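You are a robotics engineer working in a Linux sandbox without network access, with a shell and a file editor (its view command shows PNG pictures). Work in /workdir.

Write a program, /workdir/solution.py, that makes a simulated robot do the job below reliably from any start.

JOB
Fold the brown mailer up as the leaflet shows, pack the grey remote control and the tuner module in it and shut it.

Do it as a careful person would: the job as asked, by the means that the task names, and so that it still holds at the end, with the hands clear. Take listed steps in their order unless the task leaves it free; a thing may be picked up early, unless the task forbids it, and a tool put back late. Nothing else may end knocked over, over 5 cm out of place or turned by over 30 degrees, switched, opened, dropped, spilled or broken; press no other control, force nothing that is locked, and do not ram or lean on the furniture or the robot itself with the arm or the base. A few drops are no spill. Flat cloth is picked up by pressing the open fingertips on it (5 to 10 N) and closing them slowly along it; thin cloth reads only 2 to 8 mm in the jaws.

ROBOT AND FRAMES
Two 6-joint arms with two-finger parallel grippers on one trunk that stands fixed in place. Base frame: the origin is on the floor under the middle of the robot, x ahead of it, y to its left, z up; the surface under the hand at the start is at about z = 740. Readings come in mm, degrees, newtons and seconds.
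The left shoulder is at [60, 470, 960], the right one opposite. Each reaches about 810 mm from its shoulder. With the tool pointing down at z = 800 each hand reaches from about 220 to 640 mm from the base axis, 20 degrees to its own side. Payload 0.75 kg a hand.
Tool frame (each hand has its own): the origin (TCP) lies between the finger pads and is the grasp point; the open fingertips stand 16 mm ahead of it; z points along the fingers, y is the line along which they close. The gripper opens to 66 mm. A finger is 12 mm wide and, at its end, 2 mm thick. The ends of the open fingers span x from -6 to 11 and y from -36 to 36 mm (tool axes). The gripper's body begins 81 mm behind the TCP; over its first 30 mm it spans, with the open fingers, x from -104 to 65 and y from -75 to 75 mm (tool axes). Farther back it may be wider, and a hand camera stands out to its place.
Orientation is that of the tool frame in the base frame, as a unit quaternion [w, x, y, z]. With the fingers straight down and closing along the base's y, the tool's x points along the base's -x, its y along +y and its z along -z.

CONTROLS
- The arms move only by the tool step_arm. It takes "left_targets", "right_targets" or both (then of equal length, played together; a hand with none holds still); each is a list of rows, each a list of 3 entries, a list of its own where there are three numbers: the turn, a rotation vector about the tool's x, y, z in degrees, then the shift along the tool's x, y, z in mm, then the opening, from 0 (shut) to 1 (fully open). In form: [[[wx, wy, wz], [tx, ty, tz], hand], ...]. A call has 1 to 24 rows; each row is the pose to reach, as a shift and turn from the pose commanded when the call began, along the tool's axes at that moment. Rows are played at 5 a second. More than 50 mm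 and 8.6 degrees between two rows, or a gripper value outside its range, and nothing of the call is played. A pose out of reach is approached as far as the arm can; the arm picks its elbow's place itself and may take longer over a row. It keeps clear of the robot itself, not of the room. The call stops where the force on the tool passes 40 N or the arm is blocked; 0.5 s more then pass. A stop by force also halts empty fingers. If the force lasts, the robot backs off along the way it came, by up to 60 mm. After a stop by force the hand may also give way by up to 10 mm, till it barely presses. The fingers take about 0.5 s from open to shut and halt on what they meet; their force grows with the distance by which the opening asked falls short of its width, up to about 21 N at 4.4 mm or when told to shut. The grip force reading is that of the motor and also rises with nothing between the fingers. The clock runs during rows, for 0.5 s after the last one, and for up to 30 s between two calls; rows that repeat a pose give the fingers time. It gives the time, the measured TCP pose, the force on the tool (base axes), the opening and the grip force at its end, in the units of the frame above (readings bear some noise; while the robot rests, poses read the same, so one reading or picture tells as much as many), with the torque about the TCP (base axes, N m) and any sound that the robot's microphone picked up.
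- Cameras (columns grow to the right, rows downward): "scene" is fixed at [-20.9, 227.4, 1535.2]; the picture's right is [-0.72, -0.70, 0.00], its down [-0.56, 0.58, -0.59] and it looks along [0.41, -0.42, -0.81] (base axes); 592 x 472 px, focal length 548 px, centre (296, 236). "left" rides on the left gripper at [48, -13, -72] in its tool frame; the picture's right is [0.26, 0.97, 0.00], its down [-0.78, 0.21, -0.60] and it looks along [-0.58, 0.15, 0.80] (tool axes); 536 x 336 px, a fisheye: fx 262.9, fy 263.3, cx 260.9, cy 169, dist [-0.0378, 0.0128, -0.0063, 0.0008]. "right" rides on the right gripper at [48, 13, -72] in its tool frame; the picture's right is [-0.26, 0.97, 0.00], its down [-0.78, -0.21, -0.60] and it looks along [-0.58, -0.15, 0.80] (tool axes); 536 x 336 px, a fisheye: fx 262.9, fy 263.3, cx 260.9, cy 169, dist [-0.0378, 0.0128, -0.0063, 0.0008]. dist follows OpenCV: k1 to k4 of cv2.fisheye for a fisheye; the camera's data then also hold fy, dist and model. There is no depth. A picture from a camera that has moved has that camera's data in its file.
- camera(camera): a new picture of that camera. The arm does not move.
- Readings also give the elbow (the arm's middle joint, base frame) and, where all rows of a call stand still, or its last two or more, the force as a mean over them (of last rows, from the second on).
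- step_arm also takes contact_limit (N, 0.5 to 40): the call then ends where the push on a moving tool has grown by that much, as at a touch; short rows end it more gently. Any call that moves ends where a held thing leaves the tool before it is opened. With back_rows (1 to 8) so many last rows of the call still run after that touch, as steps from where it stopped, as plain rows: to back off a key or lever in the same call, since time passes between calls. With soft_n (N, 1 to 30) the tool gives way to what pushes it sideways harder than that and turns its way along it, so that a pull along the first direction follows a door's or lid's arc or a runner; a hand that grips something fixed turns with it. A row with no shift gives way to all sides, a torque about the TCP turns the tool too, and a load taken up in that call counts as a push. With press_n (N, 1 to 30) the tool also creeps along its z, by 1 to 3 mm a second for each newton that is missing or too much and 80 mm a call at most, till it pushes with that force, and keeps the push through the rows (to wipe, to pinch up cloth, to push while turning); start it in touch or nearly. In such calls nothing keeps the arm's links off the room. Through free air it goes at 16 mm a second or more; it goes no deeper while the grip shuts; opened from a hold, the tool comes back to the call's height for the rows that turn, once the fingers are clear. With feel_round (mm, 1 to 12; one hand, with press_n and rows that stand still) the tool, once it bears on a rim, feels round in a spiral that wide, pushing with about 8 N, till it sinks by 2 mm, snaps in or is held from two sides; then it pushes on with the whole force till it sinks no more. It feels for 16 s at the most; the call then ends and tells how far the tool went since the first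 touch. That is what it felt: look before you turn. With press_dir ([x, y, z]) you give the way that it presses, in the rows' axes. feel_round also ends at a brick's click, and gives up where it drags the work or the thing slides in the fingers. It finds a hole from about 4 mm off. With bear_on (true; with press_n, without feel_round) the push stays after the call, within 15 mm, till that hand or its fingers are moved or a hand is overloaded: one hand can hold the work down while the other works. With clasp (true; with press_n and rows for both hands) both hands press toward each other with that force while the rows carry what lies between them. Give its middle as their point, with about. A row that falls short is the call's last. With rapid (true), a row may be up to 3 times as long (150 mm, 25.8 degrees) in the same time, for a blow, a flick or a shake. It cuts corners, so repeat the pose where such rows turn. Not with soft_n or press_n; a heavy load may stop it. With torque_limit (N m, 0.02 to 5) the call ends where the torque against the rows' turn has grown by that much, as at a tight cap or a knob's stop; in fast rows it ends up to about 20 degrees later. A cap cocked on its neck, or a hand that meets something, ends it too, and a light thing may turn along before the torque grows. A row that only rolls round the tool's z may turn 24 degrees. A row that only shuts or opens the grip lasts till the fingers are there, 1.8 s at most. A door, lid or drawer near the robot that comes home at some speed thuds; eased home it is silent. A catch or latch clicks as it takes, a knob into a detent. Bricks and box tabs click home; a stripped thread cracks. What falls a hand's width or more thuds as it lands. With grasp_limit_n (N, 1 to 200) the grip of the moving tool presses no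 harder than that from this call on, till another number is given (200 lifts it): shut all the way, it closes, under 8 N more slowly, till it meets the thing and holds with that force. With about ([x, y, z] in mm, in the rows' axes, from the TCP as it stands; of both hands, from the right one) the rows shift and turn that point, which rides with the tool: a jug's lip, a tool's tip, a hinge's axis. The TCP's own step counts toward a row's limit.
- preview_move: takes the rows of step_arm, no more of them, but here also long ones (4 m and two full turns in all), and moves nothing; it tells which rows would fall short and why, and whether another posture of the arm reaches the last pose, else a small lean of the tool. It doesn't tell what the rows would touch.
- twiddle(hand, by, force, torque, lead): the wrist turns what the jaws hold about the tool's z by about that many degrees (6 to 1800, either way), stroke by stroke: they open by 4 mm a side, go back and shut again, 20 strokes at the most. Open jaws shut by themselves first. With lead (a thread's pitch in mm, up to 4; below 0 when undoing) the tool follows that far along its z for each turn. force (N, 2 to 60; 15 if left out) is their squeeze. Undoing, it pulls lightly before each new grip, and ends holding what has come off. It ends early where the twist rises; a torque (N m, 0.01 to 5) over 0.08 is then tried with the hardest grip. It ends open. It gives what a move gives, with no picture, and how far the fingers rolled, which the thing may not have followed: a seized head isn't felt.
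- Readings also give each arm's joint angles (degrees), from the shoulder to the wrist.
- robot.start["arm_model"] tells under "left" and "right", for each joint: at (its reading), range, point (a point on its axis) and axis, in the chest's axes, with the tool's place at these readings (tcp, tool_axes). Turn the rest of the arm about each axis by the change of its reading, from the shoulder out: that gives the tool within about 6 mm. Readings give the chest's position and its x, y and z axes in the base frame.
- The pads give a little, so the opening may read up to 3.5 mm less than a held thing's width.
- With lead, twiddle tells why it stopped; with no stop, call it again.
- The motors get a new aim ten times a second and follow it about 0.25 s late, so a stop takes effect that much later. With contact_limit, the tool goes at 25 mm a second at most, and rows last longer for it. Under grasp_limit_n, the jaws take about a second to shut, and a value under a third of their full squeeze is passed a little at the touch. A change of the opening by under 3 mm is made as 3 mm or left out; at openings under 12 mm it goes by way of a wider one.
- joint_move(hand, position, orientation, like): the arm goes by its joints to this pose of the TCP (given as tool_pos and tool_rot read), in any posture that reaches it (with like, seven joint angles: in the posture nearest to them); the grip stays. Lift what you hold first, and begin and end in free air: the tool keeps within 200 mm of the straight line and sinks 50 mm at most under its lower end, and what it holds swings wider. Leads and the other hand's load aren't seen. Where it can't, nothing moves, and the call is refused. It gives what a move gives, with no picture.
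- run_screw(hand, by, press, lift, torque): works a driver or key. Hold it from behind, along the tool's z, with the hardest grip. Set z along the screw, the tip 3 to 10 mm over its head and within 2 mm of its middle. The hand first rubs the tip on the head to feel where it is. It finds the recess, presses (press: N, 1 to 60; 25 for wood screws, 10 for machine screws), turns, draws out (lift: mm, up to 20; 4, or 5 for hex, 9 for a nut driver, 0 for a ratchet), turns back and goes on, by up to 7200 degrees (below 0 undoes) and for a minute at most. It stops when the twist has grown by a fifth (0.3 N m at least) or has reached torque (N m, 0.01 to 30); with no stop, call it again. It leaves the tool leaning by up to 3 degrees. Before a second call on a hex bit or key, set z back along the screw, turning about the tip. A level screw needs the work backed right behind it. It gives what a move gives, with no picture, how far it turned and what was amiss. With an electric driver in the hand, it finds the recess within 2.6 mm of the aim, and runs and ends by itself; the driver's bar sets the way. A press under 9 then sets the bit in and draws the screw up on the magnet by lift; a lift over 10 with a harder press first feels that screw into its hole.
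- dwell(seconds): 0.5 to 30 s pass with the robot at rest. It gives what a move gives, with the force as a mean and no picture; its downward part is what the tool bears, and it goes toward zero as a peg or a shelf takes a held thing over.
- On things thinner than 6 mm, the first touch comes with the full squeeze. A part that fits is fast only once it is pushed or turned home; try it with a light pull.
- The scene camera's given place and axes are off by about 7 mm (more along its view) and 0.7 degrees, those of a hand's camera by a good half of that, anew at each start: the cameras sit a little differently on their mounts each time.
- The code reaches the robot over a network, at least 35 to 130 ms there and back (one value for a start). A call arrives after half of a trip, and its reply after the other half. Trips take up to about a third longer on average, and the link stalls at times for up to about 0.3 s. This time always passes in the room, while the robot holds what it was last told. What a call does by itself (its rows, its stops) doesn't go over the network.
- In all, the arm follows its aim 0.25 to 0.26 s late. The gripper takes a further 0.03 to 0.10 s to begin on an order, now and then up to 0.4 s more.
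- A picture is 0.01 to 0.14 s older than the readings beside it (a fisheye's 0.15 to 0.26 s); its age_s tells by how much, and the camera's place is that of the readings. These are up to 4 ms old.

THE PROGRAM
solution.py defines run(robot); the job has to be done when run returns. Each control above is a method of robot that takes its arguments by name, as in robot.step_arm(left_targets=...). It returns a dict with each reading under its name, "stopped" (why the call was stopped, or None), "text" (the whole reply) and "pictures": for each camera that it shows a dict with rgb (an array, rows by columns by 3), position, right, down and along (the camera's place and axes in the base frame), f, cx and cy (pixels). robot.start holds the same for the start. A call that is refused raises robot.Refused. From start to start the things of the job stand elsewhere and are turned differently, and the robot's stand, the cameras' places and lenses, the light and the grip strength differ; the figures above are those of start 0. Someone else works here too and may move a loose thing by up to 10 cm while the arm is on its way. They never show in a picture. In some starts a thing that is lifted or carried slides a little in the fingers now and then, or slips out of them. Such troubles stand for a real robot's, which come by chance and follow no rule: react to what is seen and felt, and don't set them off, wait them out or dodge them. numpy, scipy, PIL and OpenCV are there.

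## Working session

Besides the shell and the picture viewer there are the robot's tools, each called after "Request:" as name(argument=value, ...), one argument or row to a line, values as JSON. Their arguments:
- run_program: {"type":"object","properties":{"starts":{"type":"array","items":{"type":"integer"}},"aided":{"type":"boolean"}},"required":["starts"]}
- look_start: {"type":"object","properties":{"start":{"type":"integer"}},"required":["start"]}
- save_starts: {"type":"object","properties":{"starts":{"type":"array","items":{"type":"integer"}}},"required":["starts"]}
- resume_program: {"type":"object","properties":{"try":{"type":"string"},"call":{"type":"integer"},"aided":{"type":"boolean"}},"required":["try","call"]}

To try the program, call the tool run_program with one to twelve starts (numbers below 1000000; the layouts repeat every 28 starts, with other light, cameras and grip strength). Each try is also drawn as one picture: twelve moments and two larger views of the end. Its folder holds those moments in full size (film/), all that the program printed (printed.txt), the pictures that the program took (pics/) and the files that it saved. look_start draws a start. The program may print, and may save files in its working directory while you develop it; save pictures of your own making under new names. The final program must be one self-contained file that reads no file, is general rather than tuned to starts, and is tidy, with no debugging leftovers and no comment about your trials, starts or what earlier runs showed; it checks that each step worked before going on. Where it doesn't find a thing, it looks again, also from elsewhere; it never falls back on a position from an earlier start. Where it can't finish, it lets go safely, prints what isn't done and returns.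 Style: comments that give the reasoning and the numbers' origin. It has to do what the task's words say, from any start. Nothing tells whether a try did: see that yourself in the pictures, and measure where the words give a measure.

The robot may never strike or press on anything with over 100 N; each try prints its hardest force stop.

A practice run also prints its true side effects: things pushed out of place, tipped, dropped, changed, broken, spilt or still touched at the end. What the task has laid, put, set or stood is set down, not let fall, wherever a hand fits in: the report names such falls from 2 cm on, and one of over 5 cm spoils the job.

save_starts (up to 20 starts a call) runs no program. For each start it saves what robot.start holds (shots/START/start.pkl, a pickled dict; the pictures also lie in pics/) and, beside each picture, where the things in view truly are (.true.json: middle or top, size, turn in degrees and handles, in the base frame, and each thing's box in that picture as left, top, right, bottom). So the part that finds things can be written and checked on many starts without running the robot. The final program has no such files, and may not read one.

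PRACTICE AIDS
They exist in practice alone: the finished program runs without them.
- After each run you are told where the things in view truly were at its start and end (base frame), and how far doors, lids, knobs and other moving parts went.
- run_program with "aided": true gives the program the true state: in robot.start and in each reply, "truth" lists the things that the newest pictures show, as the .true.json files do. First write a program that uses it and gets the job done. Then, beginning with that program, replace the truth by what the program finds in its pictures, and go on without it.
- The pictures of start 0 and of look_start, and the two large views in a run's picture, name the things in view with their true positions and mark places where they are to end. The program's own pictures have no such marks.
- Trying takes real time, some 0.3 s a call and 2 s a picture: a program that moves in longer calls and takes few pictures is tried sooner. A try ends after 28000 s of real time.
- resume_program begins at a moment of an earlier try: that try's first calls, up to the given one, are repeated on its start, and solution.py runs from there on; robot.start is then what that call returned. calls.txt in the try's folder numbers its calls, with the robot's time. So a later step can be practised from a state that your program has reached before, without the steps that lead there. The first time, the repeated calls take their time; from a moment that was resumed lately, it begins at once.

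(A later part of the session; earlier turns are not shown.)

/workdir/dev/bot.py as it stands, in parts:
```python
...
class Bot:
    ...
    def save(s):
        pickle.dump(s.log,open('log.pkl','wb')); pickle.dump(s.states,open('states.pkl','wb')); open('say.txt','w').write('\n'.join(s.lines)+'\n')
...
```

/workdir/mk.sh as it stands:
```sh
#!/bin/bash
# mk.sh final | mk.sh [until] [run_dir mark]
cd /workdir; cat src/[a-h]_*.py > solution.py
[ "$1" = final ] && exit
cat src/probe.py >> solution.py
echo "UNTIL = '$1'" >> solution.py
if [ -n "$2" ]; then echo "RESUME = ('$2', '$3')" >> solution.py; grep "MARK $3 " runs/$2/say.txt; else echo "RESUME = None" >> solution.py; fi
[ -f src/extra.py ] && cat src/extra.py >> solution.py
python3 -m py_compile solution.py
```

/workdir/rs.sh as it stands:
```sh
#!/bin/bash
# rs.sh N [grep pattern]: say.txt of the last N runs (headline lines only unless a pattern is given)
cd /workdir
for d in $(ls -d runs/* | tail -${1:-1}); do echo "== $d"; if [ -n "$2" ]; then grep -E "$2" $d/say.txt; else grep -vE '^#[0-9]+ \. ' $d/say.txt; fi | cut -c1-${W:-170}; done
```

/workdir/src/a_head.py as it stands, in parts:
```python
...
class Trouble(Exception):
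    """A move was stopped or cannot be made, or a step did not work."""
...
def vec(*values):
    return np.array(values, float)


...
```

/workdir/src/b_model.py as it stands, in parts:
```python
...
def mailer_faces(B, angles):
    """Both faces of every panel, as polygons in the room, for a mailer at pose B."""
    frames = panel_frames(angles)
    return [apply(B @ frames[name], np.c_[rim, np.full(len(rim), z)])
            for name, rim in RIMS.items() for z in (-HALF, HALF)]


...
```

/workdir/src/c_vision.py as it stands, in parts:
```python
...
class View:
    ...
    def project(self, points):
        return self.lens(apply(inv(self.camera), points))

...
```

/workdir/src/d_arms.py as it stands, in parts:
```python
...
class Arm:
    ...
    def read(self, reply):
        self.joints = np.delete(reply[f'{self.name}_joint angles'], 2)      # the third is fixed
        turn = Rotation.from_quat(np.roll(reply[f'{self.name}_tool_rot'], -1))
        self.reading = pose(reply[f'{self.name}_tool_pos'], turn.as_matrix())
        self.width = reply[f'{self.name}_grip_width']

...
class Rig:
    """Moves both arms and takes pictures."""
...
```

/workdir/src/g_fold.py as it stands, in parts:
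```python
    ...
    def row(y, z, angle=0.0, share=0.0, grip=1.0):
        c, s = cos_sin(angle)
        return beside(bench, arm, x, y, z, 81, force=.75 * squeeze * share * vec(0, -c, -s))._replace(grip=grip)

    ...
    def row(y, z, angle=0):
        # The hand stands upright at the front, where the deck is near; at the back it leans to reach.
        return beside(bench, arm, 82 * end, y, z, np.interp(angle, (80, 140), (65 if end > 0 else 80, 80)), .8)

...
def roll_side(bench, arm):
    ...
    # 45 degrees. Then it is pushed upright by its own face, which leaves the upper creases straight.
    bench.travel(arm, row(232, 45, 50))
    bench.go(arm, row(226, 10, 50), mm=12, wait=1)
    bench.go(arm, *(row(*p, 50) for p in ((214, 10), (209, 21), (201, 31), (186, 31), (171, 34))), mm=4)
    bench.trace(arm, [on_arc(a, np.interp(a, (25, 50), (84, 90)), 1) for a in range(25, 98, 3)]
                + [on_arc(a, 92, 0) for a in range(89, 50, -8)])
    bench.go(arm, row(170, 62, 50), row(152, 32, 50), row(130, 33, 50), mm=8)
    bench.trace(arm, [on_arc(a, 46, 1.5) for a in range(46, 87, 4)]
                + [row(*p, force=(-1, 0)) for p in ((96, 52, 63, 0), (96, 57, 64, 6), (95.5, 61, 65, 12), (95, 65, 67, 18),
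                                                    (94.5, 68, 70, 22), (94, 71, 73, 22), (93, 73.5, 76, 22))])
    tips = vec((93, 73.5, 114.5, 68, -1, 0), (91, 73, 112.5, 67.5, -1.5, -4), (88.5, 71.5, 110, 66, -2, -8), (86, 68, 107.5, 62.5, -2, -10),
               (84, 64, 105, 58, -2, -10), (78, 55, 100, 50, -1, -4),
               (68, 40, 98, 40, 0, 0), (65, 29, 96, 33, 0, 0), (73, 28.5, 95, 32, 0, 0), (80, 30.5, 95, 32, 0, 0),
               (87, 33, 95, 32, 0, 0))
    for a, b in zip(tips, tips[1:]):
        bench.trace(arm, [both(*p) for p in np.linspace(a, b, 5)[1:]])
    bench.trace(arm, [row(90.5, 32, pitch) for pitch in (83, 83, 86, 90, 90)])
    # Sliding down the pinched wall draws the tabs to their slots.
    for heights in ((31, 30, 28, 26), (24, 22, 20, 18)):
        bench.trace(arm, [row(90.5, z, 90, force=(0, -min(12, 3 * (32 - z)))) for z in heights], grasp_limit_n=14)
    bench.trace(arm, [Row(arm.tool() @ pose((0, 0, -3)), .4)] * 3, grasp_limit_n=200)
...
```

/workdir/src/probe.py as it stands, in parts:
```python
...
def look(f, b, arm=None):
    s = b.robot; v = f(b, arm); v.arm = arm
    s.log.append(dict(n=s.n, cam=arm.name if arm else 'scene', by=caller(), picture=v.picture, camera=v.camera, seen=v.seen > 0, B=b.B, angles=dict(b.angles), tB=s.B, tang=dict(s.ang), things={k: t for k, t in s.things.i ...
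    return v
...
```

Request:
run_program(
  starts=[0,1,3,15],
  aided=true,
)

```text
start 0: the program ran to its end; ended at 555 s after 273 calls; force stops 1, the hardest at 40 N; side effects: mailer left back ear is still touched; mailer left front ear is still touched; mailer right roll is still touched; picture: runs/090_start0/film.png
truly, at the start (base frame, mm): brown mailer middle [361.0, -106.0, 741.0], turned -63.0 degrees; grey remote control middle [426.0, -423.0, 749.0], turned -47.0 degrees; brown mailer inside top [365.0, -104.0, 743.0], turned -63.0 degrees; tuner module middle [397.0, 141.0, 748.0], turned -163.0 degrees; brown mailer left back ear middle [386.0, 35.0, 741.0], turned to 0.0 degrees (shut 90.0, open 0.0); brown mailer left outer wall middle [305.0, 5.0, 741.0], turned to -0.0 degrees (shut 90.0, open 0.0); brown mailer left wall top middle [290.0, 35.0, 741.0], turned to 0.0 degrees (shut 90.0, open 0.0); brown mailer left inner wall middle [275.0, 65.0, 741.0], turned to 0.0 degrees (shut 90.0, open 0.0); brown mailer back wall middle [439.0, -67.0, 741.0], turned to -0.0 degrees (shut 90.0, open 0.0); brown mailer left lid wing middle [469.0, 65.0, 741.0], turned to 0.0 degrees (shut 90.0, open 0.0); brown mailer left front ear middle [233.0, -42.0, 741.0], turned to -0.0 degrees (shut 90.0, open 0.0); brown mailer lid middle [515.0, -28.0, 741.0], turned to -0.0 degrees (shut 90.0, open 0.0); brown mailer front wall middle [284.0, -145.0, 741.0], turned to 0.0 degrees (shut 90.0, open 0.0); brown mailer right front ear middle [337.0, -247.0, 741.0], turned to -0.0 degrees (shut 90.0, open 0.0); brown mailer right inner wall middle [447.0, -276.0, 741.0], turned to 0.0 degrees (shut 90.0, open 0.0); brown mailer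 right wall top middle [432.0, -247.0, 741.0], turned to 0.0 degrees (shut 90.0, open 0.0)
truly, at the end (base frame, mm): brown mailer middle [404.0, -8.0, 742.0], turned -84.0 degrees; grey remote control middle [426.0, -423.0, 749.0], turned -47.0 degrees; brown mailer inside top [408.0, -8.0, 743.0], turned -84.0 degrees; tuner module middle [520.0, 204.0, 748.0], turned -179.0 degrees; brown mailer left back ear middle [428.0, 84.0, 772.0], turned to 92.2 degrees (shut 90.0, open 0.0); brown mailer right wall top middle [413.0, -100.0, 806.0], turned to 7.7 degrees (shut 90.0, open 0.0); brown mailer left outer wall middle [391.0, 115.0, 742.0], turned to 0.7 degrees (shut 90.0, open 0.0); brown mailer left front ear middle [362.0, 79.0, 772.0], turned to 88.7 degrees (shut 90.0, open 0.0); brown mailer right inner wall middle [411.0, -82.0, 834.0], turned to 26.9 degrees (shut 90.0, open 0.0); brown mailer right front ear middle [379.0, -96.0, 772.0], turned to 100.3 degrees (shut 90.0, open 0.0); brown mailer right outer wall middle [413.0, -101.0, 772.0], turned to 90.5 degrees (shut 90.0, open 0.0); brown mailer left wall top middle [388.0, 149.0, 742.0], turned to 0.8 degrees (shut 90.0, open 0.0); brown mailer right back ear middle [446.0, -91.0, 772.0], turned to 96.2 degrees (shut 90.0, open 0.0); brown mailer left inner wall middle [385.0, 175.0, 761.0], turned to 37.4 degrees (shut 90.0, open 0.0); brown mailer right lid wing middle [478.0, -106.0, 858.0], turned to 0.2 degrees (shut 90.0, open 0.0); brown mailer back wall middle [462.0, -2.0, 772.0], turned to 85.8 degrees (shut 90.0, open 0.0)
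truly, parts that move: brown mailer left back ear turns from 90 (shut) to 0 (open) degrees: 0 at the start, 0 to 159.2 on the way, 92.2 at the end; brown mailer left outer wall turns from 90 (shut) to 0 (open) degrees: -0 at the start, -0.1 to 2.5 on the way, 0.7 at the end; brown mailer left wall top turns from 90 (shut) to 0 (open) degrees: 0 at the start, 0 to 8.6 on the way, 0.8 at the end; brown mailer left inner wall turns from 90 (shut) to 0 (open) degrees: 0 at the start, -0.1 to 81.9 on the way, 37.4 at the end; brown mailer back wall turns from 90 (shut) to 0 (open) degrees: -0 at the start, -0 to 88.2 on the way, 85.8 at the end; brown mailer left lid wing turns from 90 (shut) to 0 (open) degrees: 0 at the start, 0 to 0.1 on the way, 0.1 at the end; brown mailer left front ear turns from 90 (shut) to 0 (open) degrees: -0 at the start, -0 to 159.9 on the way, 88.7 at the end; brown mailer lid turns from 90 (shut) to 0 (open) degrees: -0 at the start, -0.4 to 9.2 on the way, 1.4 at the end
ow 3 (right hand): the force on the tool passed its limit at 40 N (the readings are from after the stop); the commanded pose is now the measured one')

start 1: the program ran to its end; ended at 561 s after 263 calls; force stops 1, the hardest at 40 N; side effects: mailer left front ear is still touched; mailer left back ear is still touched; mailer right roll is still touched; picture: runs/090_start1/film.png
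truly, at the start (base frame, mm): brown mailer middle [330.0, 71.0, 741.0], turned -116.0 degrees; grey remote control middle [354.0, -310.0, 749.0], turned -173.0 degrees; brown mailer inside top [333.0, 69.0, 743.0], turned -116.0 degrees; tuner module middle [609.0, 355.0, 748.0], turned -167.0 degrees; lens brush middle [325.0, 527.0, 789.0], turned -90.0 degrees; caddy middle [430.0, 683.0, 754.0], turned -90.0 degrees; air blower middle [400.0, 527.0, 796.0], turned -90.0 degrees; brown mailer right outer wall middle [275.0, -41.0, 741.0], turned to -0.0 degrees (shut 90.0, open 0.0); brown mailer right wall top middle [260.0, -71.0, 741.0], turned to 0.0 degrees (shut 90.0, open 0.0); brown mailer right inner wall middle [246.0, -101.0, 741.0], turned to 0.0 degrees (shut 90.0, open 0.0); brown mailer right back ear middle [356.0, -70.0, 741.0], turned to 0.0 degrees (shut 90.0, open 0.0); brown mailer right front ear middle [202.0, 5.0, 741.0], turned to -0.0 degrees (shut 90.0, open 0.0); swab tube middle [475.0, 527.0, 785.0], turned -90.0 degrees; brown mailer back wall middle [408.0, 32.0, 741.0], turned to -0.0 degrees (shut 90.0, open 0.0); brown mailer right lid wing middle [439.0, -100.0, 741.0], turned to 0.0 degrees (shut 90.0, open 0.0); brown mailer front wall middle [252.0, 109.0, 741.0], turned to 0.0 degrees (shut 90.0, open 0.0)
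truly, at the end (base frame, mm): brown mailer middle [396.0, -3.0, 741.0], turned -84.0 degrees; grey remote control middle [354.0, -374.0, 749.0], turned -173.0 degrees; brown mailer inside top [400.0, -2.0, 743.0], turned -84.0 degrees; tuner module middle [609.0, 355.0, 748.0], turned -167.0 degrees; brown mailer left back ear middle [421.0, 90.0, 773.0], turned to 92.0 degrees (shut 90.0, open 0.0); brown mailer right wall top middle [407.0, -94.0, 806.0], turned to 8.6 degrees (shut 90.0, open 0.0); brown mailer left outer wall middle [383.0, 120.0, 742.0], turned to 0.8 degrees (shut 90.0, open 0.0); brown mailer left front ear middle [354.0, 83.0, 771.0], turned to 88.9 degrees (shut 90.0, open 0.0); brown mailer right inner wall middle [405.0, -79.0, 836.0], turned to 18.8 degrees (shut 90.0, open 0.0); brown mailer right outer wall middle [407.0, -95.0, 772.0], turned to 90.8 degrees (shut 90.0, open 0.0); brown mailer right front ear middle [373.0, -90.0, 771.0], turned to 102.7 degrees (shut 90.0, open 0.0); brown mailer left wall top middle [379.0, 154.0, 742.0], turned to 0.3 degrees (shut 90.0, open 0.0); brown mailer right back ear middle [441.0, -86.0, 773.0], turned to 94.8 degrees (shut 90.0, open 0.0); brown mailer right lid wing middle [475.0, -99.0, 858.0], turned to 0.1 degrees (shut 90.0, open 0.0); brown mailer left inner wall middle [375.0, 185.0, 753.0], turned to 19.1 degrees (shut 90.0, open 0.0); brown mailer back wall middle [456.0, 4.0, 772.0], turned to 83.8 degrees (shut 90.0, open 0.0)
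truly, parts that move: brown mailer right outer wall turns from 90 (shut) to 0 (open) degrees: -0 at the start, -0.2 to 91.2 on the way, 90.8 at the end; brown mailer right wall top turns from 90 (shut) to 0 (open) degrees: 0 at the start, -0.1 to 13.9 on the way, 8.6 at the end; brown mailer right inner wall turns from 90 (shut) to 0 (open) degrees: 0 at the start, -0.1 to 43.6 on the way, 18.8 at the end; brown mailer right back ear turns from 90 (shut) to 0 (open) degrees: 0 at the start, 0 to 158 on the way, 94.8 at the end; brown mailer right front ear turns from 90 (shut) to 0 (open) degrees: -0 at the start, -0 to 159.5 on the way, 102.7 at the end; brown mailer back wall turns from 90 (shut) to 0 (open) degrees: -0 at the start, -0 to 86.8 on the way, 83.8 at the end; brown mailer right lid wing turns from 90 (shut) to 0 (open) degrees: 0 at the start, 0 to 0.1 on the way, 0.1 at the end; brown mailer front wall turns from 90 (shut) to 0 (open) degrees: 0 at the start, 0 to 89.7 on the way, 89 at the end
ow 4 (right hand): the force on the tool passed its limit at 40 N (the readings are from after the stop); the commanded pose is now the measured one')

start 3: the program ran to its end; ended at 539 s after 278 calls; force stops 1, the hardest at 40 N; side effects: mailer left back ear is still touched; mailer left front ear is still touched; mailer right roll is still touched; picture: runs/090_start3/film.png
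truly, at the start (base frame, mm): brown mailer middle [341.0, 79.0, 741.0], turned -105.0 degrees; grey remote control middle [311.0, -274.0, 749.0], turned -155.0 degrees; brown mailer inside top [345.0, 78.0, 743.0], turned -105.0 degrees; tuner module middle [520.0, 322.0, 748.0], turned 24.0 degrees; brown mailer right back ear middle [393.0, -54.0, 741.0], turned to 0.0 degrees (shut 90.0, open 0.0); brown mailer right lid wing middle [481.0, -67.0, 741.0], turned to 0.0 degrees (shut 90.0, open 0.0); brown mailer right inner wall middle [291.0, -105.0, 741.0], turned to 0.0 degrees (shut 90.0, open 0.0); brown mailer right wall top middle [300.0, -73.0, 741.0], turned to 0.0 degrees (shut 90.0, open 0.0); brown mailer right outer wall middle [308.0, -40.0, 741.0], turned to -0.0 degrees (shut 90.0, open 0.0); brown mailer left wall top middle [383.0, 232.0, 741.0], turned to 0.0 degrees (shut 90.0, open 0.0); brown mailer left inner wall middle [392.0, 264.0, 741.0], turned to 0.0 degrees (shut 90.0, open 0.0); brown mailer left outer wall middle [374.0, 199.0, 741.0], turned to -0.0 degrees (shut 90.0, open 0.0); brown mailer left front ear middle [289.0, 213.0, 741.0], turned to -0.0 degrees (shut 90.0, open 0.0); brown mailer back wall middle [425.0, 56.0, 741.0], turned to -0.0 degrees (shut 90.0, open 0.0); brown mailer lid middle [508.0, 34.0, 741.0], turned to -0.0 degrees (shut 90.0, open 0.0); brown mailer right front ear middle [228.0, -9.0, 741.0], turned to -0.0 degrees (shut 90.0, open 0.0)
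truly, at the end (base frame, mm): brown mailer middle [398.0, -5.0, 742.0], turned -84.0 degrees; grey remote control middle [344.0, -370.0, 749.0], turned 175.0 degrees; brown mailer inside top [402.0, -5.0, 743.0], turned -84.0 degrees; tuner module middle [520.0, 322.0, 748.0], turned 24.0 degrees; brown mailer left back ear middle [422.0, 86.0, 773.0], turned to 93.7 degrees (shut 90.0, open 0.0); brown mailer right wall top middle [407.0, -96.0, 806.0], turned to 17.6 degrees (shut 90.0, open 0.0); brown mailer left outer wall middle [384.0, 118.0, 742.0], turned to 0.8 degrees (shut 90.0, open 0.0); brown mailer left front ear middle [356.0, 81.0, 771.0], turned to 89.9 degrees (shut 90.0, open 0.0); brown mailer right inner wall middle [405.0, -72.0, 828.0], turned to 31.4 degrees (shut 90.0, open 0.0); brown mailer right front ear middle [373.0, -90.0, 771.0], turned to 108.4 degrees (shut 90.0, open 0.0); brown mailer right outer wall middle [408.0, -98.0, 772.0], turned to 90.9 degrees (shut 90.0, open 0.0); brown mailer left wall top middle [381.0, 152.0, 742.0], turned to 0.4 degrees (shut 90.0, open 0.0); brown mailer right back ear middle [441.0, -87.0, 773.0], turned to 98.3 degrees (shut 90.0, open 0.0); brown mailer right lid wing middle [474.0, -102.0, 858.0], turned to 0.2 degrees (shut 90.0, open 0.0); brown mailer back wall middle [457.0, 1.0, 772.0], turned to 84.8 degrees (shut 90.0, open 0.0); brown mailer left inner wall middle [378.0, 182.0, 755.0], turned to 22.3 degrees (shut 90.0, open 0.0)
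truly, parts that move: brown mailer right back ear turns from 90 (shut) to 0 (open) degrees: 0 at the start, 0 to 157.8 on the way, 98.3 at the end; brown mailer right lid wing turns from 90 (shut) to 0 (open) degrees: 0 at the start, 0 to 0.2 on the way, 0.2 at the end; brown mailer right inner wall turns from 90 (shut) to 0 (open) degrees: 0 at the start, 0 to 67.1 on the way, 31.4 at the end; brown mailer right wall top turns from 90 (shut) to 0 (open) degrees: 0 at the start, 0 to 18.4 on the way, 17.6 at the end; brown mailer right outer wall turns from 90 (shut) to 0 (open) degrees: -0 at the start, -0.1 to 91.1 on the way, 90.9 at the end; brown mailer left wall top turns from 90 (shut) to 0 (open) degrees: 0 at the start, -0.1 to 12.9 on the way, 0.4 at the end; brown mailer left inner wall turns from 90 (shut) to 0 (open) degrees: 0 at the start, -0.2 to 51.8 on the way, 22.3 at the end; brown mailer left outer wall turns from 90 (shut) to 0 (open) degrees: -0 at the start, -0 to 7.6 on the way, 0.8 at the end
ow 4 (right hand): the force on the tool passed its limit at 40 N (the readings are from after the stop); the commanded pose is now the measured one')

start 15: the program ran to its end; ended at 548 s after 257 calls; force stops 1, the hardest at 40 N; side effects: mailer left back ear is still touched; mailer left front ear is still touched; mailer right roll is still touched; picture: runs/090_start15/film.png
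truly, at the start (base frame, mm): brown mailer middle [327.0, -54.0, 741.0], turned -61.0 degrees; grey remote control middle [447.0, -406.0, 749.0], turned -172.0 degrees; brown mailer inside top [330.0, -52.0, 743.0], turned -61.0 degrees; tuner module middle [463.0, 268.0, 748.0], turned -93.0 degrees; brown mailer left wall top middle [251.0, 84.0, 741.0], turned to 0.0 degrees (shut 90.0, open 0.0); brown mailer left outer wall middle [267.0, 55.0, 741.0], turned to -0.0 degrees (shut 90.0, open 0.0); brown mailer left inner wall middle [235.0, 113.0, 741.0], turned to 0.0 degrees (shut 90.0, open 0.0); brown mailer left back ear middle [347.0, 88.0, 741.0], turned to 0.0 degrees (shut 90.0, open 0.0); brown mailer right front ear middle [307.0, -196.0, 741.0], turned to -0.0 degrees (shut 90.0, open 0.0); brown mailer right outer wall middle [386.0, -163.0, 741.0], turned to -0.0 degrees (shut 90.0, open 0.0); brown mailer front wall middle [251.0, -96.0, 741.0], turned to 0.0 degrees (shut 90.0, open 0.0); brown mailer right wall top middle [403.0, -193.0, 741.0], turned to 0.0 degrees (shut 90.0, open 0.0); brown mailer left front ear middle [196.0, 5.0, 741.0], turned to -0.0 degrees (shut 90.0, open 0.0); brown mailer right inner wall middle [419.0, -222.0, 741.0], turned to 0.0 degrees (shut 90.0, open 0.0); brown mailer left lid wing middle [428.0, 121.0, 741.0], turned to 0.0 degrees (shut 90.0, open 0.0); brown mailer back wall middle [403.0, -12.0, 741.0], turned to -0.0 degrees (shut 90.0, open 0.0)
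truly, at the end (base frame, mm): brown mailer middle [394.0, -15.0, 742.0], turned -84.0 degrees; grey remote control middle [447.0, -406.0, 749.0], turned -172.0 degrees; brown mailer inside top [398.0, -15.0, 743.0], turned -84.0 degrees; tuner module middle [463.0, 268.0, 748.0], turned -93.0 degrees; brown mailer left back ear middle [418.0, 76.0, 773.0], turned to 92.7 degrees (shut 90.0, open 0.0); brown mailer right wall top middle [404.0, -106.0, 806.0], turned to 6.8 degrees (shut 90.0, open 0.0); brown mailer left outer wall middle [380.0, 108.0, 742.0], turned to 0.9 degrees (shut 90.0, open 0.0); brown mailer left front ear middle [350.0, 70.0, 773.0], turned to 90.1 degrees (shut 90.0, open 0.0); brown mailer right inner wall middle [402.0, -90.0, 835.0], turned to 23.1 degrees (shut 90.0, open 0.0); brown mailer right front ear middle [368.0, -102.0, 773.0], turned to 106.3 degrees (shut 90.0, open 0.0); brown mailer right outer wall middle [404.0, -107.0, 772.0], turned to 91.5 degrees (shut 90.0, open 0.0); brown mailer left wall top middle [377.0, 142.0, 743.0], turned to 2.7 degrees (shut 90.0, open 0.0); brown mailer right back ear middle [438.0, -92.0, 772.0], turned to 109.8 degrees (shut 90.0, open 0.0); brown mailer right lid wing middle [470.0, -112.0, 858.0], turned to 0.0 degrees (shut 90.0, open 0.0); brown mailer left inner wall middle [374.0, 172.0, 756.0], turned to 21.8 degrees (shut 90.0, open 0.0); brown mailer back wall middle [452.0, -9.0, 772.0], turned to 85.4 degrees (shut 90.0, open 0.0)
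truly, parts that move: brown mailer left wall top turns from 90 (shut) to 0 (open) degrees: 0 at the start, 0 to 14.9 on the way, 2.7 at the end; brown mailer left outer wall turns from 90 (shut) to 0 (open) degrees: -0 at the start, -0 to 9.3 on the way, 0.9 at the end; brown mailer left inner wall turns from 90 (shut) to 0 (open) degrees: 0 at the start, -0.1 to 49.4 on the way, 21.8 at the end; brown mailer left back ear turns from 90 (shut) to 0 (open) degrees: 0 at the start, 0 to 159.1 on the way, 92.7 at the end; brown mailer right front ear turns from 90 (shut) to 0 (open) degrees: -0 at the start, -0 to 159.5 on the way, 106.3 at the end; brown mailer right outer wall turns from 90 (shut) to 0 (open) degrees: -0 at the start, -0.1 to 92.9 on the way, 91.5 at the end; brown mailer front wall turns from 90 (shut) to 0 (open) degrees: 0 at the start, 0 to 89.5 on the way, 85.5 at the end; brown mailer right wall top turns from 90 (shut) to 0 (open) degrees: 0 at the start, 0 to 14.3 on the way, 6.8 at the end
ow 3 (right hand): the force on the tool passed its limit at 40 N (the readings are from after the stop); the commanded pose is now the measured one')
```

```bash
cd /workdir && W=125 ./rs.sh 4 "roll_side|MARK raise_lid|STOP|SURVEY raise_lid" | grep -v FAIL; for d in runs/090*; do awk '/ \. /{for(i=1;i<=NF;i++) if($i=="o"&&$(i+1)>27) print $1,$3,$(i+1)}' $d/say.txt | tr '\n' ';'; echo; done
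```

```text
== runs/090_start0
#252 SURVEY raise_lid:2 r True n312 s0.94 e0.25 B [383. -20.  -1.] off [-5.1  0.2  0.1] front=90/89
#260 SURVEY raise_lid:4 r True n315 s0.87 e0.43 B [388. -20.   2.] off [-4.7 -2.4  0.3] back=89/88 lfear=82/88
#260 MARK raise_lid t 523.1 real 243 
#261 . roll_side:14 r [-22.8 232.1  43.8] e [-1  0 -1] F [1 0 3] w 0.0 o 22 
#262 . roll_side:15 r [-22.  225.8   9.5] e [ 0  0 -1] F [-4  1  4] w 0.0 o 22 
#263 . roll_side:16 r [-20.6 173.3  32.2] e [ 1  2 -2] F [-4  4  2] w 0.0 o 23 rtop=11 rinn=52 rout=6
#265 . roll_side:17 r [-21.6 143.6  77.4] e [ 0  0 -1] F [-1 -1  3] w 0.0 o 22 rfear=85 rtop=5 rinn=30 rout=48
#266 . roll_side:19 r [-20.3 131.4  32. ] e [ 2  1 -1] F [-5  4  3] w 0.0 o 23 rinn=28 rbear=85 rout=50
#267 . roll_side:20 r [-22.4 103.9  69.3] e [ 0  0 -2] F [-4  6  0] w 21.8 o 24 rfear=90 rbear=90 rout=90
#268 . roll_side:28 r [-21.2 103.   68.4] e [ 1  1 -2] F [-3  7  5] w 21.3 o 22  B[395 -17   3]
#269 . roll_side:28 r [-22.9 104.5  62.4] e [-1  5 -6] F [-4  9  6] w 21.3 o 20 
#270 . roll_side:28 r [-22.2 103.8  61. ] e [ 0  7 -4] F [-5 12 14] w 21.0 o 22 rtop=9
#271 . roll_side:28 r [-21.7 102.9  59.6] e [ 0  8 -1] F [-3 10 24] w 20.7 o 23 back=86 rfear=102 rbear=99
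#272 . roll_side:28 r [-14.1  99.2  60.4] e [ 8 10  8] F [-13  22  24] w 19.5 o 25 lbear=93 rfear=112 rtop=12 rbear=107 B[398
#273 STOP stopped in row 3 (right hand): the force on the tool passed its limit at 40 N (t
#273 . roll_side:28 r [ -5.5 101.6  59.9] e [0 0 0] F [ 4 -2  3] w 27.0 o 4 rfear=101 rtop=8 rbear=97 B[404  -8   6]
== runs/090_start1
#242 SURVEY raise_lid:2 r True n299 s0.95 e0.24 B [381. -22.  -0.] off [-0.5 -5.6 -0.2] front=90/90
#250 SURVEY raise_lid:4 r True n290 s0.77 e0.51 B [386. -19.   3.] off [ 0.4 -4.7 -0.5] back=87/87 lfear=82/88 lbear=85/90
#250 MARK raise_lid t 528.1 real 237 
#251 . roll_side:14 r [-22.2 232.3  43.9] e [ 0  0 -1] F [2 0 3] w 0.0 o 22 
#252 . roll_side:15 r [-21.4 224.7   9.5] e [ 1 -1 -1] F [-4  1  3] w 0.0 o 23 
#253 . roll_side:16 r [-19.8 173.7  33. ] e [ 2  3 -1] F [-5  5  4] w 0.0 o 24 rout=11 rtop=14 rinn=44
#255 . roll_side:17 r [-21.5 143.8  78.3] e [0 0 0] F [ 1 -1  2] w 0.0 o 22 rfear=86 rbear=84 rout=52 rtop=2 rinn=21
#256 . roll_side:19 r [-21.5 129.9  32.6] e [0 0 0] F [-4  3  4] w 0.0 o 22 
#257 . roll_side:20 r [-20.6 105.   68.4] e [ 1  1 -2] F [-5  8  1] w 21.7 o 25 rfear=90 rbear=90 rout=90 rinn=19 B[387 -13  
#258 . roll_side:28 r [-20.4 104.9  68. ] e [ 2  3 -2] F [-2  8  4] w 21.4 o 24 
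#259 . roll_side:28 r [-21.8 105.9  63.1] e [ 0  7 -6] F [-5 10  7] w 21.4 o 21 rtop=4
#260 . roll_side:28 r [-21.2 105.   61.4] e [ 1  8 -4] F [-6 14 15] w 21.1 o 23 rfear=97 rbear=95 rtop=8 lbear=92
#261 . roll_side:28 r [-20.1 103.8  60. ] e [ 2  9 -1] F [-2 10 22] w 21.1 o 23 back=84 rfear=114 rbear=100 B[387 -11   4]
#262 . roll_side:28 r [-13.1 100.9  60.8] e [ 9 12  8] F [-15  24  26] w 20.1 o 26 rfear=116 rtop=12 B[390  -8   6]
#263 STOP stopped in row 4 (right hand): the force on the tool passed its limit at 40 N (t
#263 . roll_side:28 r [ -4.4 102.8  60.8] e [0 0 0] F [ 4 -2  4] w 27.3 o 6 rfear=104 rbear=95 rtop=9 B[396  -3   6]
== runs/090_start15
#236 SURVEY raise_lid:2 r True n298 s0.89 e0.23 B [382. -24.   1.] off [ 3.2  1.7 -0.1] front=90/87 lfear=83/78 rinn=28/22
#244 SURVEY raise_lid:4 r True n293 s0.82 e0.47 B [386. -22.   3.] off [ 3.8  2.8 -0. ] back=88/88 lfear=83/89 linn=28/22
#244 MARK raise_lid t 515.5 real 240 
#245 . roll_side:14 r [-23.6 233.9  45.4] e [-2  2  0] F [1 0 3] w 0.0 o 25 
#246 . roll_side:15 r [-21.7 225.4   9.6] e [ 0 -1  0] F [-3  0  4] w 0.0 o 24 
#247 . roll_side:16 r [-21.2 172.5  33. ] e [ 1  1 -1] F [-3  3  1] w 0.0 o 24 rout=9 rtop=14 rinn=50
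#249 . roll_side:17 r [-21.6 143.5  78.3] e [0 0 0] F [0 0 3] w 0.0 o 23 rout=52 rtop=4 rinn=25 rbear=85
#250 . roll_side:19 r [-19.8 131.3  33.7] e [2 1 1] F [-5  3  3] w 0.0 o 24 rfear=84 rout=54
#251 . roll_side:20 r [-20.9 106.8  69.4] e [ 1  3 -1] F [-3  7  0] w 21.3 o 28 lout=3 rfear=90 rout=90 rinn=23 rbear=90 B[38
#252 . roll_side:28 r [-20.7 106.9  67.9] e [ 1  5 -2] F [-5  9  3] w 21.1 o 25 
#253 . roll_side:28 r [-21.5 107.7  63.4] e [ 0  8 -5] F [-5 11  6] w 20.9 o 21 rtop=6
#254 . roll_side:28 r [-21.3 106.6  61. ] e [ 1 10 -4] F [-6 14 14] w 20.5 o 24 lout=1 rfear=100 rtop=10 rbear=108
#255 . roll_side:28 r [-20.  105.   59.9] e [ 2 11 -1] F [-3 10 22] w 20.5 o 25 back=86 rfear=120 rout=92 rbear=129
#256 . roll_side:28 r [-13.5 101.9  60.5] e [ 8 13  8] F [-13  23  26] w 19.8 o 27 lbear=94 rfear=137 rbear=146 B[388 -20   5
#257 STOP stopped in row 3 (right hand): the force on the tool passed its limit at 40 N (t
#257 . roll_side:28 r [ -5.4 105.4  59.7] e [0 0 0] F [ 4 -2  3] w 27.7 o 6 rfear=108 rtop=7 rbear=112 B[394 -15   6]
== runs/090_start3
#257 SURVEY raise_lid:2 r True n315 s0.96 e0.22 B [385. -22.  -0.] off [ 4.6 -2.7  0.5] front=90/89
#265 SURVEY raise_lid:4 r True n296 s0.81 e0.57 B [388. -17.   2.] off [ 4.2 -0.1  0.4] back=88/88 lfear=82/89
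#265 MARK raise_lid t 506.2 real 242 
#266 . roll_side:14 r [-22.9 234.7  43.4] e [-1  3 -2] F [1 0 3] w 0.0 o 19 
#267 . roll_side:15 r [-21.4 227.4   8.9] e [ 1  1 -1] F [-4  0  4] w 0.0 o 20 
#268 . roll_side:16 r [-19.7 173.7  32.7] e [ 2  3 -1] F [-4  3  2] w 0.0 o 22 rout=5 rtop=8 rinn=59
#270 . roll_side:17 r [-20.6 143.8  79.1] e [1 0 1] F [1 0 3] w 0.0 o 21 rfear=85 rbear=84 rout=49 rtop=2 rinn=36
#271 . roll_side:19 r [-19.5 132.9  34. ] e [3 3 1] F [-5  4  2] w 0.0 o 20 rout=52 rinn=32
#272 . roll_side:20 r [-22.2 106.4  67.9] e [ 0  3 -3] F [-4  6 -2] w 21.8 o 24 lfear=90 rfear=90 rbear=90 rout=90 B[386 -16 
#273 . roll_side:28 r [-22.3 106.6  66.7] e [ 0  5 -4] F [-4 11  5] w 21.2 o 20 
#274 . roll_side:28 r [-22.6 107.1  61.8] e [-1  8 -7] F [-6 11  8] w 21.1 o 20 rtop=4 lbear=92
#275 . roll_side:28 r [-21.2 105.7  60.5] e [ 1  9 -5] F [-7 14 14] w 20.7 o 21 rfear=98 rbear=97 rtop=8
#276 . roll_side:28 r [-20.4 105.3  59.2] e [ 2 11 -2] F [-2  9 21] w 20.5 o 22 back=85 rfear=111 rbear=102 B[386 -14   3]
#277 . roll_side:28 r [-13.4 101.7  59.9] e [ 9 13  7] F [-14  23  24] w 19.3 o 24 rfear=114 rtop=12 lbear=94 B[391 -11   5]
#278 STOP stopped in row 4 (right hand): the force on the tool passed its limit at 40 N (t
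#278 . roll_side:28 r [ -3.7 102.9  61.6] e [0 0 0] F [ 2 -1  5] w 29.5 o 4 rfear=109 rbear=98 rtop=18 B[398  -5   6]

#238 raise_walls:8 28;
#232 raise_walls:8 29;#233 raise_walls:9 30;#235 raise_lid:2 29;#237 raise_back:11 30;#238 raise_back:12 30;#240 raise_back:14 29;#251 roll_side:20 28;
```

```bash
cd /workdir && python3 - <<'E'
p='src/g_fold.py'; s=open(p).read()
a=s.index("                + [row(*p, force=(-1, 0)) for p in"); b=s.index("               (68, 40, 98, 40, 0, 0)")
s=s[:a]+'''                + [row(*p, force=(-1, 0)) for p in ((96, 52, 63, 0), (96, 57, 64, 6), (95.5, 62, 65, 12), (95, 67, 67, 18),
                                                    (94, 71, 70, 22), (93, 75, 73, 22), (91.5, 77.5, 76, 22))])
    tips = vec((91.5, 77.5, 113, 72, -1, 0), (88.5, 76, 110, 70.5, -2.5, -1), (86, 73, 107.5, 67.5, -2.5, -4),
               (84.5, 68.5, 106, 63, -2, -7), (83.5, 64, 104.5, 58, -2, -9), (78, 55, 100, 50, -1, -4),
'''+s[b:]
open(p,'w').write(s)
E
./mk.sh lock_left 090_start3 raise_lid
```

```text
#265 MARK raise_lid t 506.2 real 242 
```

Request:
resume_program(
  try="090_start3",
  call=265,
  aided=true,
)

```text
start 3: the program ran to its end; ended at 538 s after 13 calls; force stops 1, the hardest at 40 N; side effects: mailer left back ear is still touched; mailer right roll is still touched; mailer left front ear is still touched; picture: runs/091_start3/film.png
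truly, at the start (base frame, mm): brown mailer middle [341.0, 79.0, 741.0], turned -105.0 degrees; grey remote control middle [311.0, -274.0, 749.0], turned -155.0 degrees; brown mailer inside top [345.0, 78.0, 743.0], turned -105.0 degrees; tuner module middle [520.0, 322.0, 748.0], turned 24.0 degrees; brown mailer right back ear middle [393.0, -54.0, 741.0], turned to 0.0 degrees (shut 90.0, open 0.0); brown mailer right lid wing middle [481.0, -67.0, 741.0], turned to 0.0 degrees (shut 90.0, open 0.0); brown mailer right inner wall middle [291.0, -105.0, 741.0], turned to 0.0 degrees (shut 90.0, open 0.0); brown mailer right wall top middle [300.0, -73.0, 741.0], turned to 0.0 degrees (shut 90.0, open 0.0); brown mailer right outer wall middle [308.0, -40.0, 741.0], turned to -0.0 degrees (shut 90.0, open 0.0); brown mailer left wall top middle [383.0, 232.0, 741.0], turned to 0.0 degrees (shut 90.0, open 0.0); brown mailer left inner wall middle [392.0, 264.0, 741.0], turned to 0.0 degrees (shut 90.0, open 0.0); brown mailer left outer wall middle [374.0, 199.0, 741.0], turned to -0.0 degrees (shut 90.0, open 0.0); brown mailer left front ear middle [289.0, 213.0, 741.0], turned to -0.0 degrees (shut 90.0, open 0.0); brown mailer back wall middle [425.0, 56.0, 741.0], turned to -0.0 degrees (shut 90.0, open 0.0); brown mailer lid middle [508.0, 34.0, 741.0], turned to -0.0 degrees (shut 90.0, open 0.0); brown mailer right front ear middle [228.0, -9.0, 741.0], turned to -0.0 degrees (shut 90.0, open 0.0)
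truly, at the end (base frame, mm): brown mailer middle [393.0, -9.0, 742.0], turned -85.0 degrees; grey remote control middle [344.0, -370.0, 749.0], turned 175.0 degrees; brown mailer inside top [397.0, -9.0, 743.0], turned -85.0 degrees; tuner module middle [520.0, 322.0, 748.0], turned 24.0 degrees; brown mailer left back ear middle [419.0, 82.0, 773.0], turned to 93.2 degrees (shut 90.0, open 0.0); brown mailer right wall top middle [401.0, -101.0, 806.0], turned to 13.1 degrees (shut 90.0, open 0.0); brown mailer left outer wall middle [382.0, 114.0, 742.0], turned to 0.8 degrees (shut 90.0, open 0.0); brown mailer left front ear middle [353.0, 77.0, 771.0], turned to 89.8 degrees (shut 90.0, open 0.0); brown mailer right inner wall middle [399.0, -79.0, 830.0], turned to 31.3 degrees (shut 90.0, open 0.0); brown mailer right front ear middle [367.0, -97.0, 771.0], turned to 102.5 degrees (shut 90.0, open 0.0); brown mailer right outer wall middle [401.0, -102.0, 772.0], turned to 90.8 degrees (shut 90.0, open 0.0); brown mailer left wall top middle [379.0, 148.0, 742.0], turned to 0.4 degrees (shut 90.0, open 0.0); brown mailer right back ear middle [434.0, -93.0, 773.0], turned to 96.2 degrees (shut 90.0, open 0.0); brown mailer right lid wing middle [467.0, -108.0, 858.0], turned to 0.2 degrees (shut 90.0, open 0.0); brown mailer back wall middle [452.0, -4.0, 772.0], turned to 85.0 degrees (shut 90.0, open 0.0); brown mailer left inner wall middle [376.0, 178.0, 754.0], turned to 22.3 degrees (shut 90.0, open 0.0)
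truly, parts that move: brown mailer right back ear turns from 90 (shut) to 0 (open) degrees: 0 at the start, 0 to 157.8 on the way, 96.2 at the end; brown mailer right lid wing turns from 90 (shut) to 0 (open) degrees: 0 at the start, 0 to 0.2 on the way, 0.2 at the end; brown mailer right inner wall turns from 90 (shut) to 0 (open) degrees: 0 at the start, 0 to 67.1 on the way, 31.3 at the end; brown mailer right wall top turns from 90 (shut) to 0 (open) degrees: 0 at the start, 0 to 15.2 on the way, 13.1 at the end; brown mailer right outer wall turns from 90 (shut) to 0 (open) degrees: -0 at the start, -0.1 to 91.2 on the way, 90.8 at the end; brown mailer left wall top turns from 90 (shut) to 0 (open) degrees: 0 at the start, -0.1 to 12.9 on the way, 0.4 at the end; brown mailer left inner wall turns from 90 (shut) to 0 (open) degrees: 0 at the start, -0.2 to 51.8 on the way, 22.3 at the end; brown mailer left outer wall turns from 90 (shut) to 0 (open) degrees: -0 at the start, -0 to 7.6 on the way, 0.8 at the end
ow 4 (right hand): the force on the tool passed its limit at 40 N (the readings are from after the stop); the commanded pose is now the measured one')
```

```bash
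cd /workdir && W=135 ./rs.sh 1 "roll_side:(2[0-9]|3)|MARK|STOP|SURVEY|HEARD|FAIL"
```

```text
== runs/091_start3
#273 . roll_side:20 r [-21.7 105.7  71.8] e [ 0  4 -3] F [-3  9 -1] w 20.7 o 24 rfear=90 rbear=90 rout=90 B[386 -16   3]
#274 . roll_side:28 r [-19.4 102.8  72.2] e [ 3  4 -1] F [-6 14  3] w 19.6 o 24 rtop=10
#275 . roll_side:28 r [-19.1 102.9  67.4] e [ 3  6 -3] F [-6 14  7] w 19.8 o 20 back=86 rfear=97 rbear=96 rtop=12 B[388 -14   4]
#276 . roll_side:28 r [-17.9 102.2  65.6] e [4 7 0] F [-5 14 16] w 19.8 o 21 rfear=108 rbear=102 lbear=93
#277 . roll_side:28 r [-17.6 101.6  64.8] e [4 8 4] F [-3 10 29] w 20.0 o 21 rfear=113 rtop=15
#278 STOP stopped in row 4 (right hand): the force on the tool passed its limit at 40 N (t
#278 . roll_side:28 r [-11.4 100.5  65.4] e [0 0 0] F [2 0 8] w 21.8 o 4 rfear=103 rbear=96 rtop=13 B[393  -9   5]
#278 FAIL ['lock_right:1366', 'lock_side:1319', 'roll_side:1304', 'trace:697', 'play:1727', 'play:668', 'after_stop:691'] Trouble('stop
```

```bash
cd /workdir && ls runs/091_start3/film runs/091_start3/pics | head -30; python3 -c "
from PIL import Image
im=Image.open('runs/091_start3/film.png'); print(im.size)
w,h=im.size
im.crop((0,int(h*.58),w,h)).save('v/a.png')"
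```

```text
runs/091_start3/film:
00_0s.png
01_25s.png
02_51s.png
03_83s.png
04_110s.png
05_148s.png
06_178s.png
07_224s.png
08_283s.png
09_354s.png
10_440s.png
11_538s.png

runs/091_start3/pics:
307_right.json
307_right.png
(1280, 1000)
```

View /workdir/v/a.png

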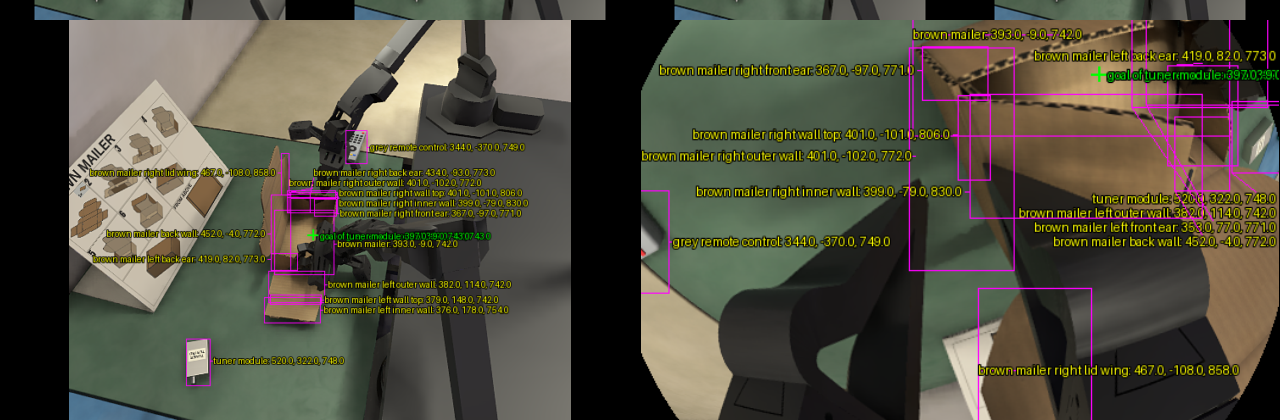

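```bash
cd /workdir && cat > src/extra.py <<'E'
def exp_roll(bench, arm):
    from PIL import Image
    src = inspect.getsource(_roll_side) if False else None
_play = Rig.play
SHOTS = []
def play2(b, paths, *a, **k):
    _play(b, paths, *a, **k)
    if b.robot.n >= 273:
        v = b.look(b.right); from PIL import Image
        im = np.ascontiguousarray(v.picture['rgb']).copy(); A = {**b.angles, **b.robot.ang}
        for f in mailer_faces(b.B, A):
            for u in v.project(f): cv2.circle(im, tuple(int(x) for x in u), 0, (255, 0, 0))
        SHOTS.append(np.hstack([v.picture['rgb'], im])); Image.fromarray(np.vstack(SHOTS)).save('shots.png')
        if len(SHOTS) == 3: raise Trouble('enough')
Rig.play = play2
E
./mk.sh lock_left 090_start3 raise_lid
```

```text
#265 MARK raise_lid t 506.2 real 242 
```

Request:
resume_program(
  try="090_start3",
  call=265,
  aided=true,
)

```text
start 3: the program ran to its end; ended at 534 s after 13 calls; force stops 0; side effects: mailer left back ear is still touched; mailer right roll is still touched; mailer left front ear is still touched; picture: runs/092_start3/film.png
truly, at the start (base frame, mm): brown mailer middle [341.0, 79.0, 741.0], turned -105.0 degrees; grey remote control middle [311.0, -274.0, 749.0], turned -155.0 degrees; brown mailer inside top [345.0, 78.0, 743.0], turned -105.0 degrees; tuner module middle [520.0, 322.0, 748.0], turned 24.0 degrees; brown mailer right back ear middle [393.0, -54.0, 741.0], turned to 0.0 degrees (shut 90.0, open 0.0); brown mailer right lid wing middle [481.0, -67.0, 741.0], turned to 0.0 degrees (shut 90.0, open 0.0); brown mailer right inner wall middle [291.0, -105.0, 741.0], turned to 0.0 degrees (shut 90.0, open 0.0); brown mailer right wall top middle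 [300.0, -73.0, 741.0], turned to 0.0 degrees (shut 90.0, open 0.0); brown mailer right outer wall middle [308.0, -40.0, 741.0], turned to -0.0 degrees (shut 90.0, open 0.0); brown mailer left wall top middle [383.0, 232.0, 741.0], turned to 0.0 degrees (shut 90.0, open 0.0); brown mailer left inner wall middle [392.0, 264.0, 741.0], turned to 0.0 degrees (shut 90.0, open 0.0); brown mailer left outer wall middle [374.0, 199.0, 741.0], turned to -0.0 degrees (shut 90.0, open 0.0); brown mailer left front ear middle [289.0, 213.0, 741.0], turned to -0.0 degrees (shut 90.0, open 0.0); brown mailer back wall middle [425.0, 56.0, 741.0], turned to -0.0 degrees (shut 90.0, open 0.0); brown mailer lid middle [508.0, 34.0, 741.0], turned to -0.0 degrees (shut 90.0, open 0.0); brown mailer right front ear middle [228.0, -9.0, 741.0], turned to -0.0 degrees (shut 90.0, open 0.0)
truly, at the end (base frame, mm): brown mailer middle [388.0, -14.0, 743.0], turned -86.0 degrees; grey remote control middle [344.0, -370.0, 749.0], turned 175.0 degrees; brown mailer inside top [392.0, -14.0, 744.0], turned -86.0 degrees; tuner module middle [520.0, 322.0, 748.0], turned 24.0 degrees; brown mailer left back ear middle [415.0, 77.0, 773.0], turned to 92.3 degrees (shut 90.0, open 0.0); brown mailer right wall top middle [393.0, -105.0, 808.0], turned to 11.9 degrees (shut 90.0, open 0.0); brown mailer left outer wall middle [379.0, 109.0, 742.0], turned to 1.9 degrees (shut 90.0, open 0.0); brown mailer left front ear middle [349.0, 74.0, 771.0], turned to 89.6 degrees (shut 90.0, open 0.0); brown mailer right inner wall middle [392.0, -83.0, 833.0], turned to 31.3 degrees (shut 90.0, open 0.0); brown mailer right front ear middle [361.0, -103.0, 774.0], turned to 97.1 degrees (shut 90.0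, open 0.0); brown mailer right outer wall middle [394.0, -107.0, 775.0], turned to 90.7 degrees (shut 90.0, open 0.0); brown mailer left wall top middle [377.0, 143.0, 743.0], turned to 0.4 degrees (shut 90.0, open 0.0); brown mailer right back ear middle [427.0, -99.0, 775.0], turned to 95.8 degrees (shut 90.0, open 0.0); brown mailer right lid wing middle [457.0, -113.0, 861.0], turned to 0.2 degrees (shut 90.0, open 0.0); brown mailer left inner wall middle [375.0, 174.0, 755.0], turned to 22.3 degrees (shut 90.0, open 0.0); brown mailer back wall middle [446.0, -10.0, 774.0], turned to 86.2 degrees (shut 90.0, open 0.0)
truly, parts that move: brown mailer right back ear turns from 90 (shut) to 0 (open) degrees: 0 at the start, 0 to 95.8 on the way, 95.8 at the end; brown mailer right lid wing turns from 90 (shut) to 0 (open) degrees: 0 at the start, 0 to 0.2 on the way, 0.2 at the end; brown mailer right inner wall turns from 90 (shut) to 0 (open) degrees: 0 at the start, 0 to 59.7 on the way, 31.3 at the end; brown mailer right wall top turns from 90 (shut) to 0 (open) degrees: 0 at the start, 0 to 11.9 on the way, 11.9 at the end; brown mailer right outer wall turns from 90 (shut) to 0 (open) degrees: -0 at the start, -0 to 90.7 on the way, 90.7 at the end; brown mailer left wall top turns from 90 (shut) to 0 (open) degrees: 0 at the start, 0 to 0.5 on the way, 0.4 at the end; brown mailer left inner wall turns from 90 (shut) to 0 (open) degrees: 0 at the start, 0 to 22.3 on the way, 22.3 at the end; brown mailer left outer wall turns from 90 (shut) to 0 (open) degrees: -0 at the start, -0 to 3.2 on the way, 1.9 at the end
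#278 FAIL ['lock_right:1366', 'lock_side:1319', 'roll_side:1304', 'trace:697', 'play2:1801'] Trouble('enough')
```

```bash
cd /workdir && W=135 ./rs.sh 1 "play2|STOP|SURVEY|HEARD|FAIL" | tail -5; python3 -c "
from PIL import Image
im=Image.open('runs/092_start3/shots.png'); print(im.size)
o=Image.new('RGB',(1200,900))
for i in range(3):
  for j in range(2): o.paste(im.crop((536*j+150,336*i+40,536*j+390,336*i+160+0)).resize((600,300),Image.LANCZOS),(600*j,300*i))
o.save('v/a.png')"
```

```text
#272 . play2:1 r [-18.8 133.3  34. ] e [3 3 1] F [-6  5  4] w 0.0 o 20 rout=52 rinn=32
#273 . play2:1 r [-21.2 106.   71.7] e [ 1  4 -3] F [-4  8 -1] w 21.8 o 24 rfear=90 rbear=90 rout=90 B[387 -16   3]
#275 . play2:1 r [-20.  103.6  71.9] e [ 2  4 -1] F [-5 13  3] w 20.7 o 23 rtop=10
#277 . play2:1 r [-18.8 103.5  67.1] e [ 3  7 -3] F [-4 13  9] w 20.5 o 21 back=86 rfear=97 rbear=96 rtop=12 B[388 -14   4]
#278 FAIL ['lock_right:1366', 'lock_side:1319', 'roll_side:1304', 'trace:697', 'play2:1801'] Trouble('enough')
(1072, 1008)
```

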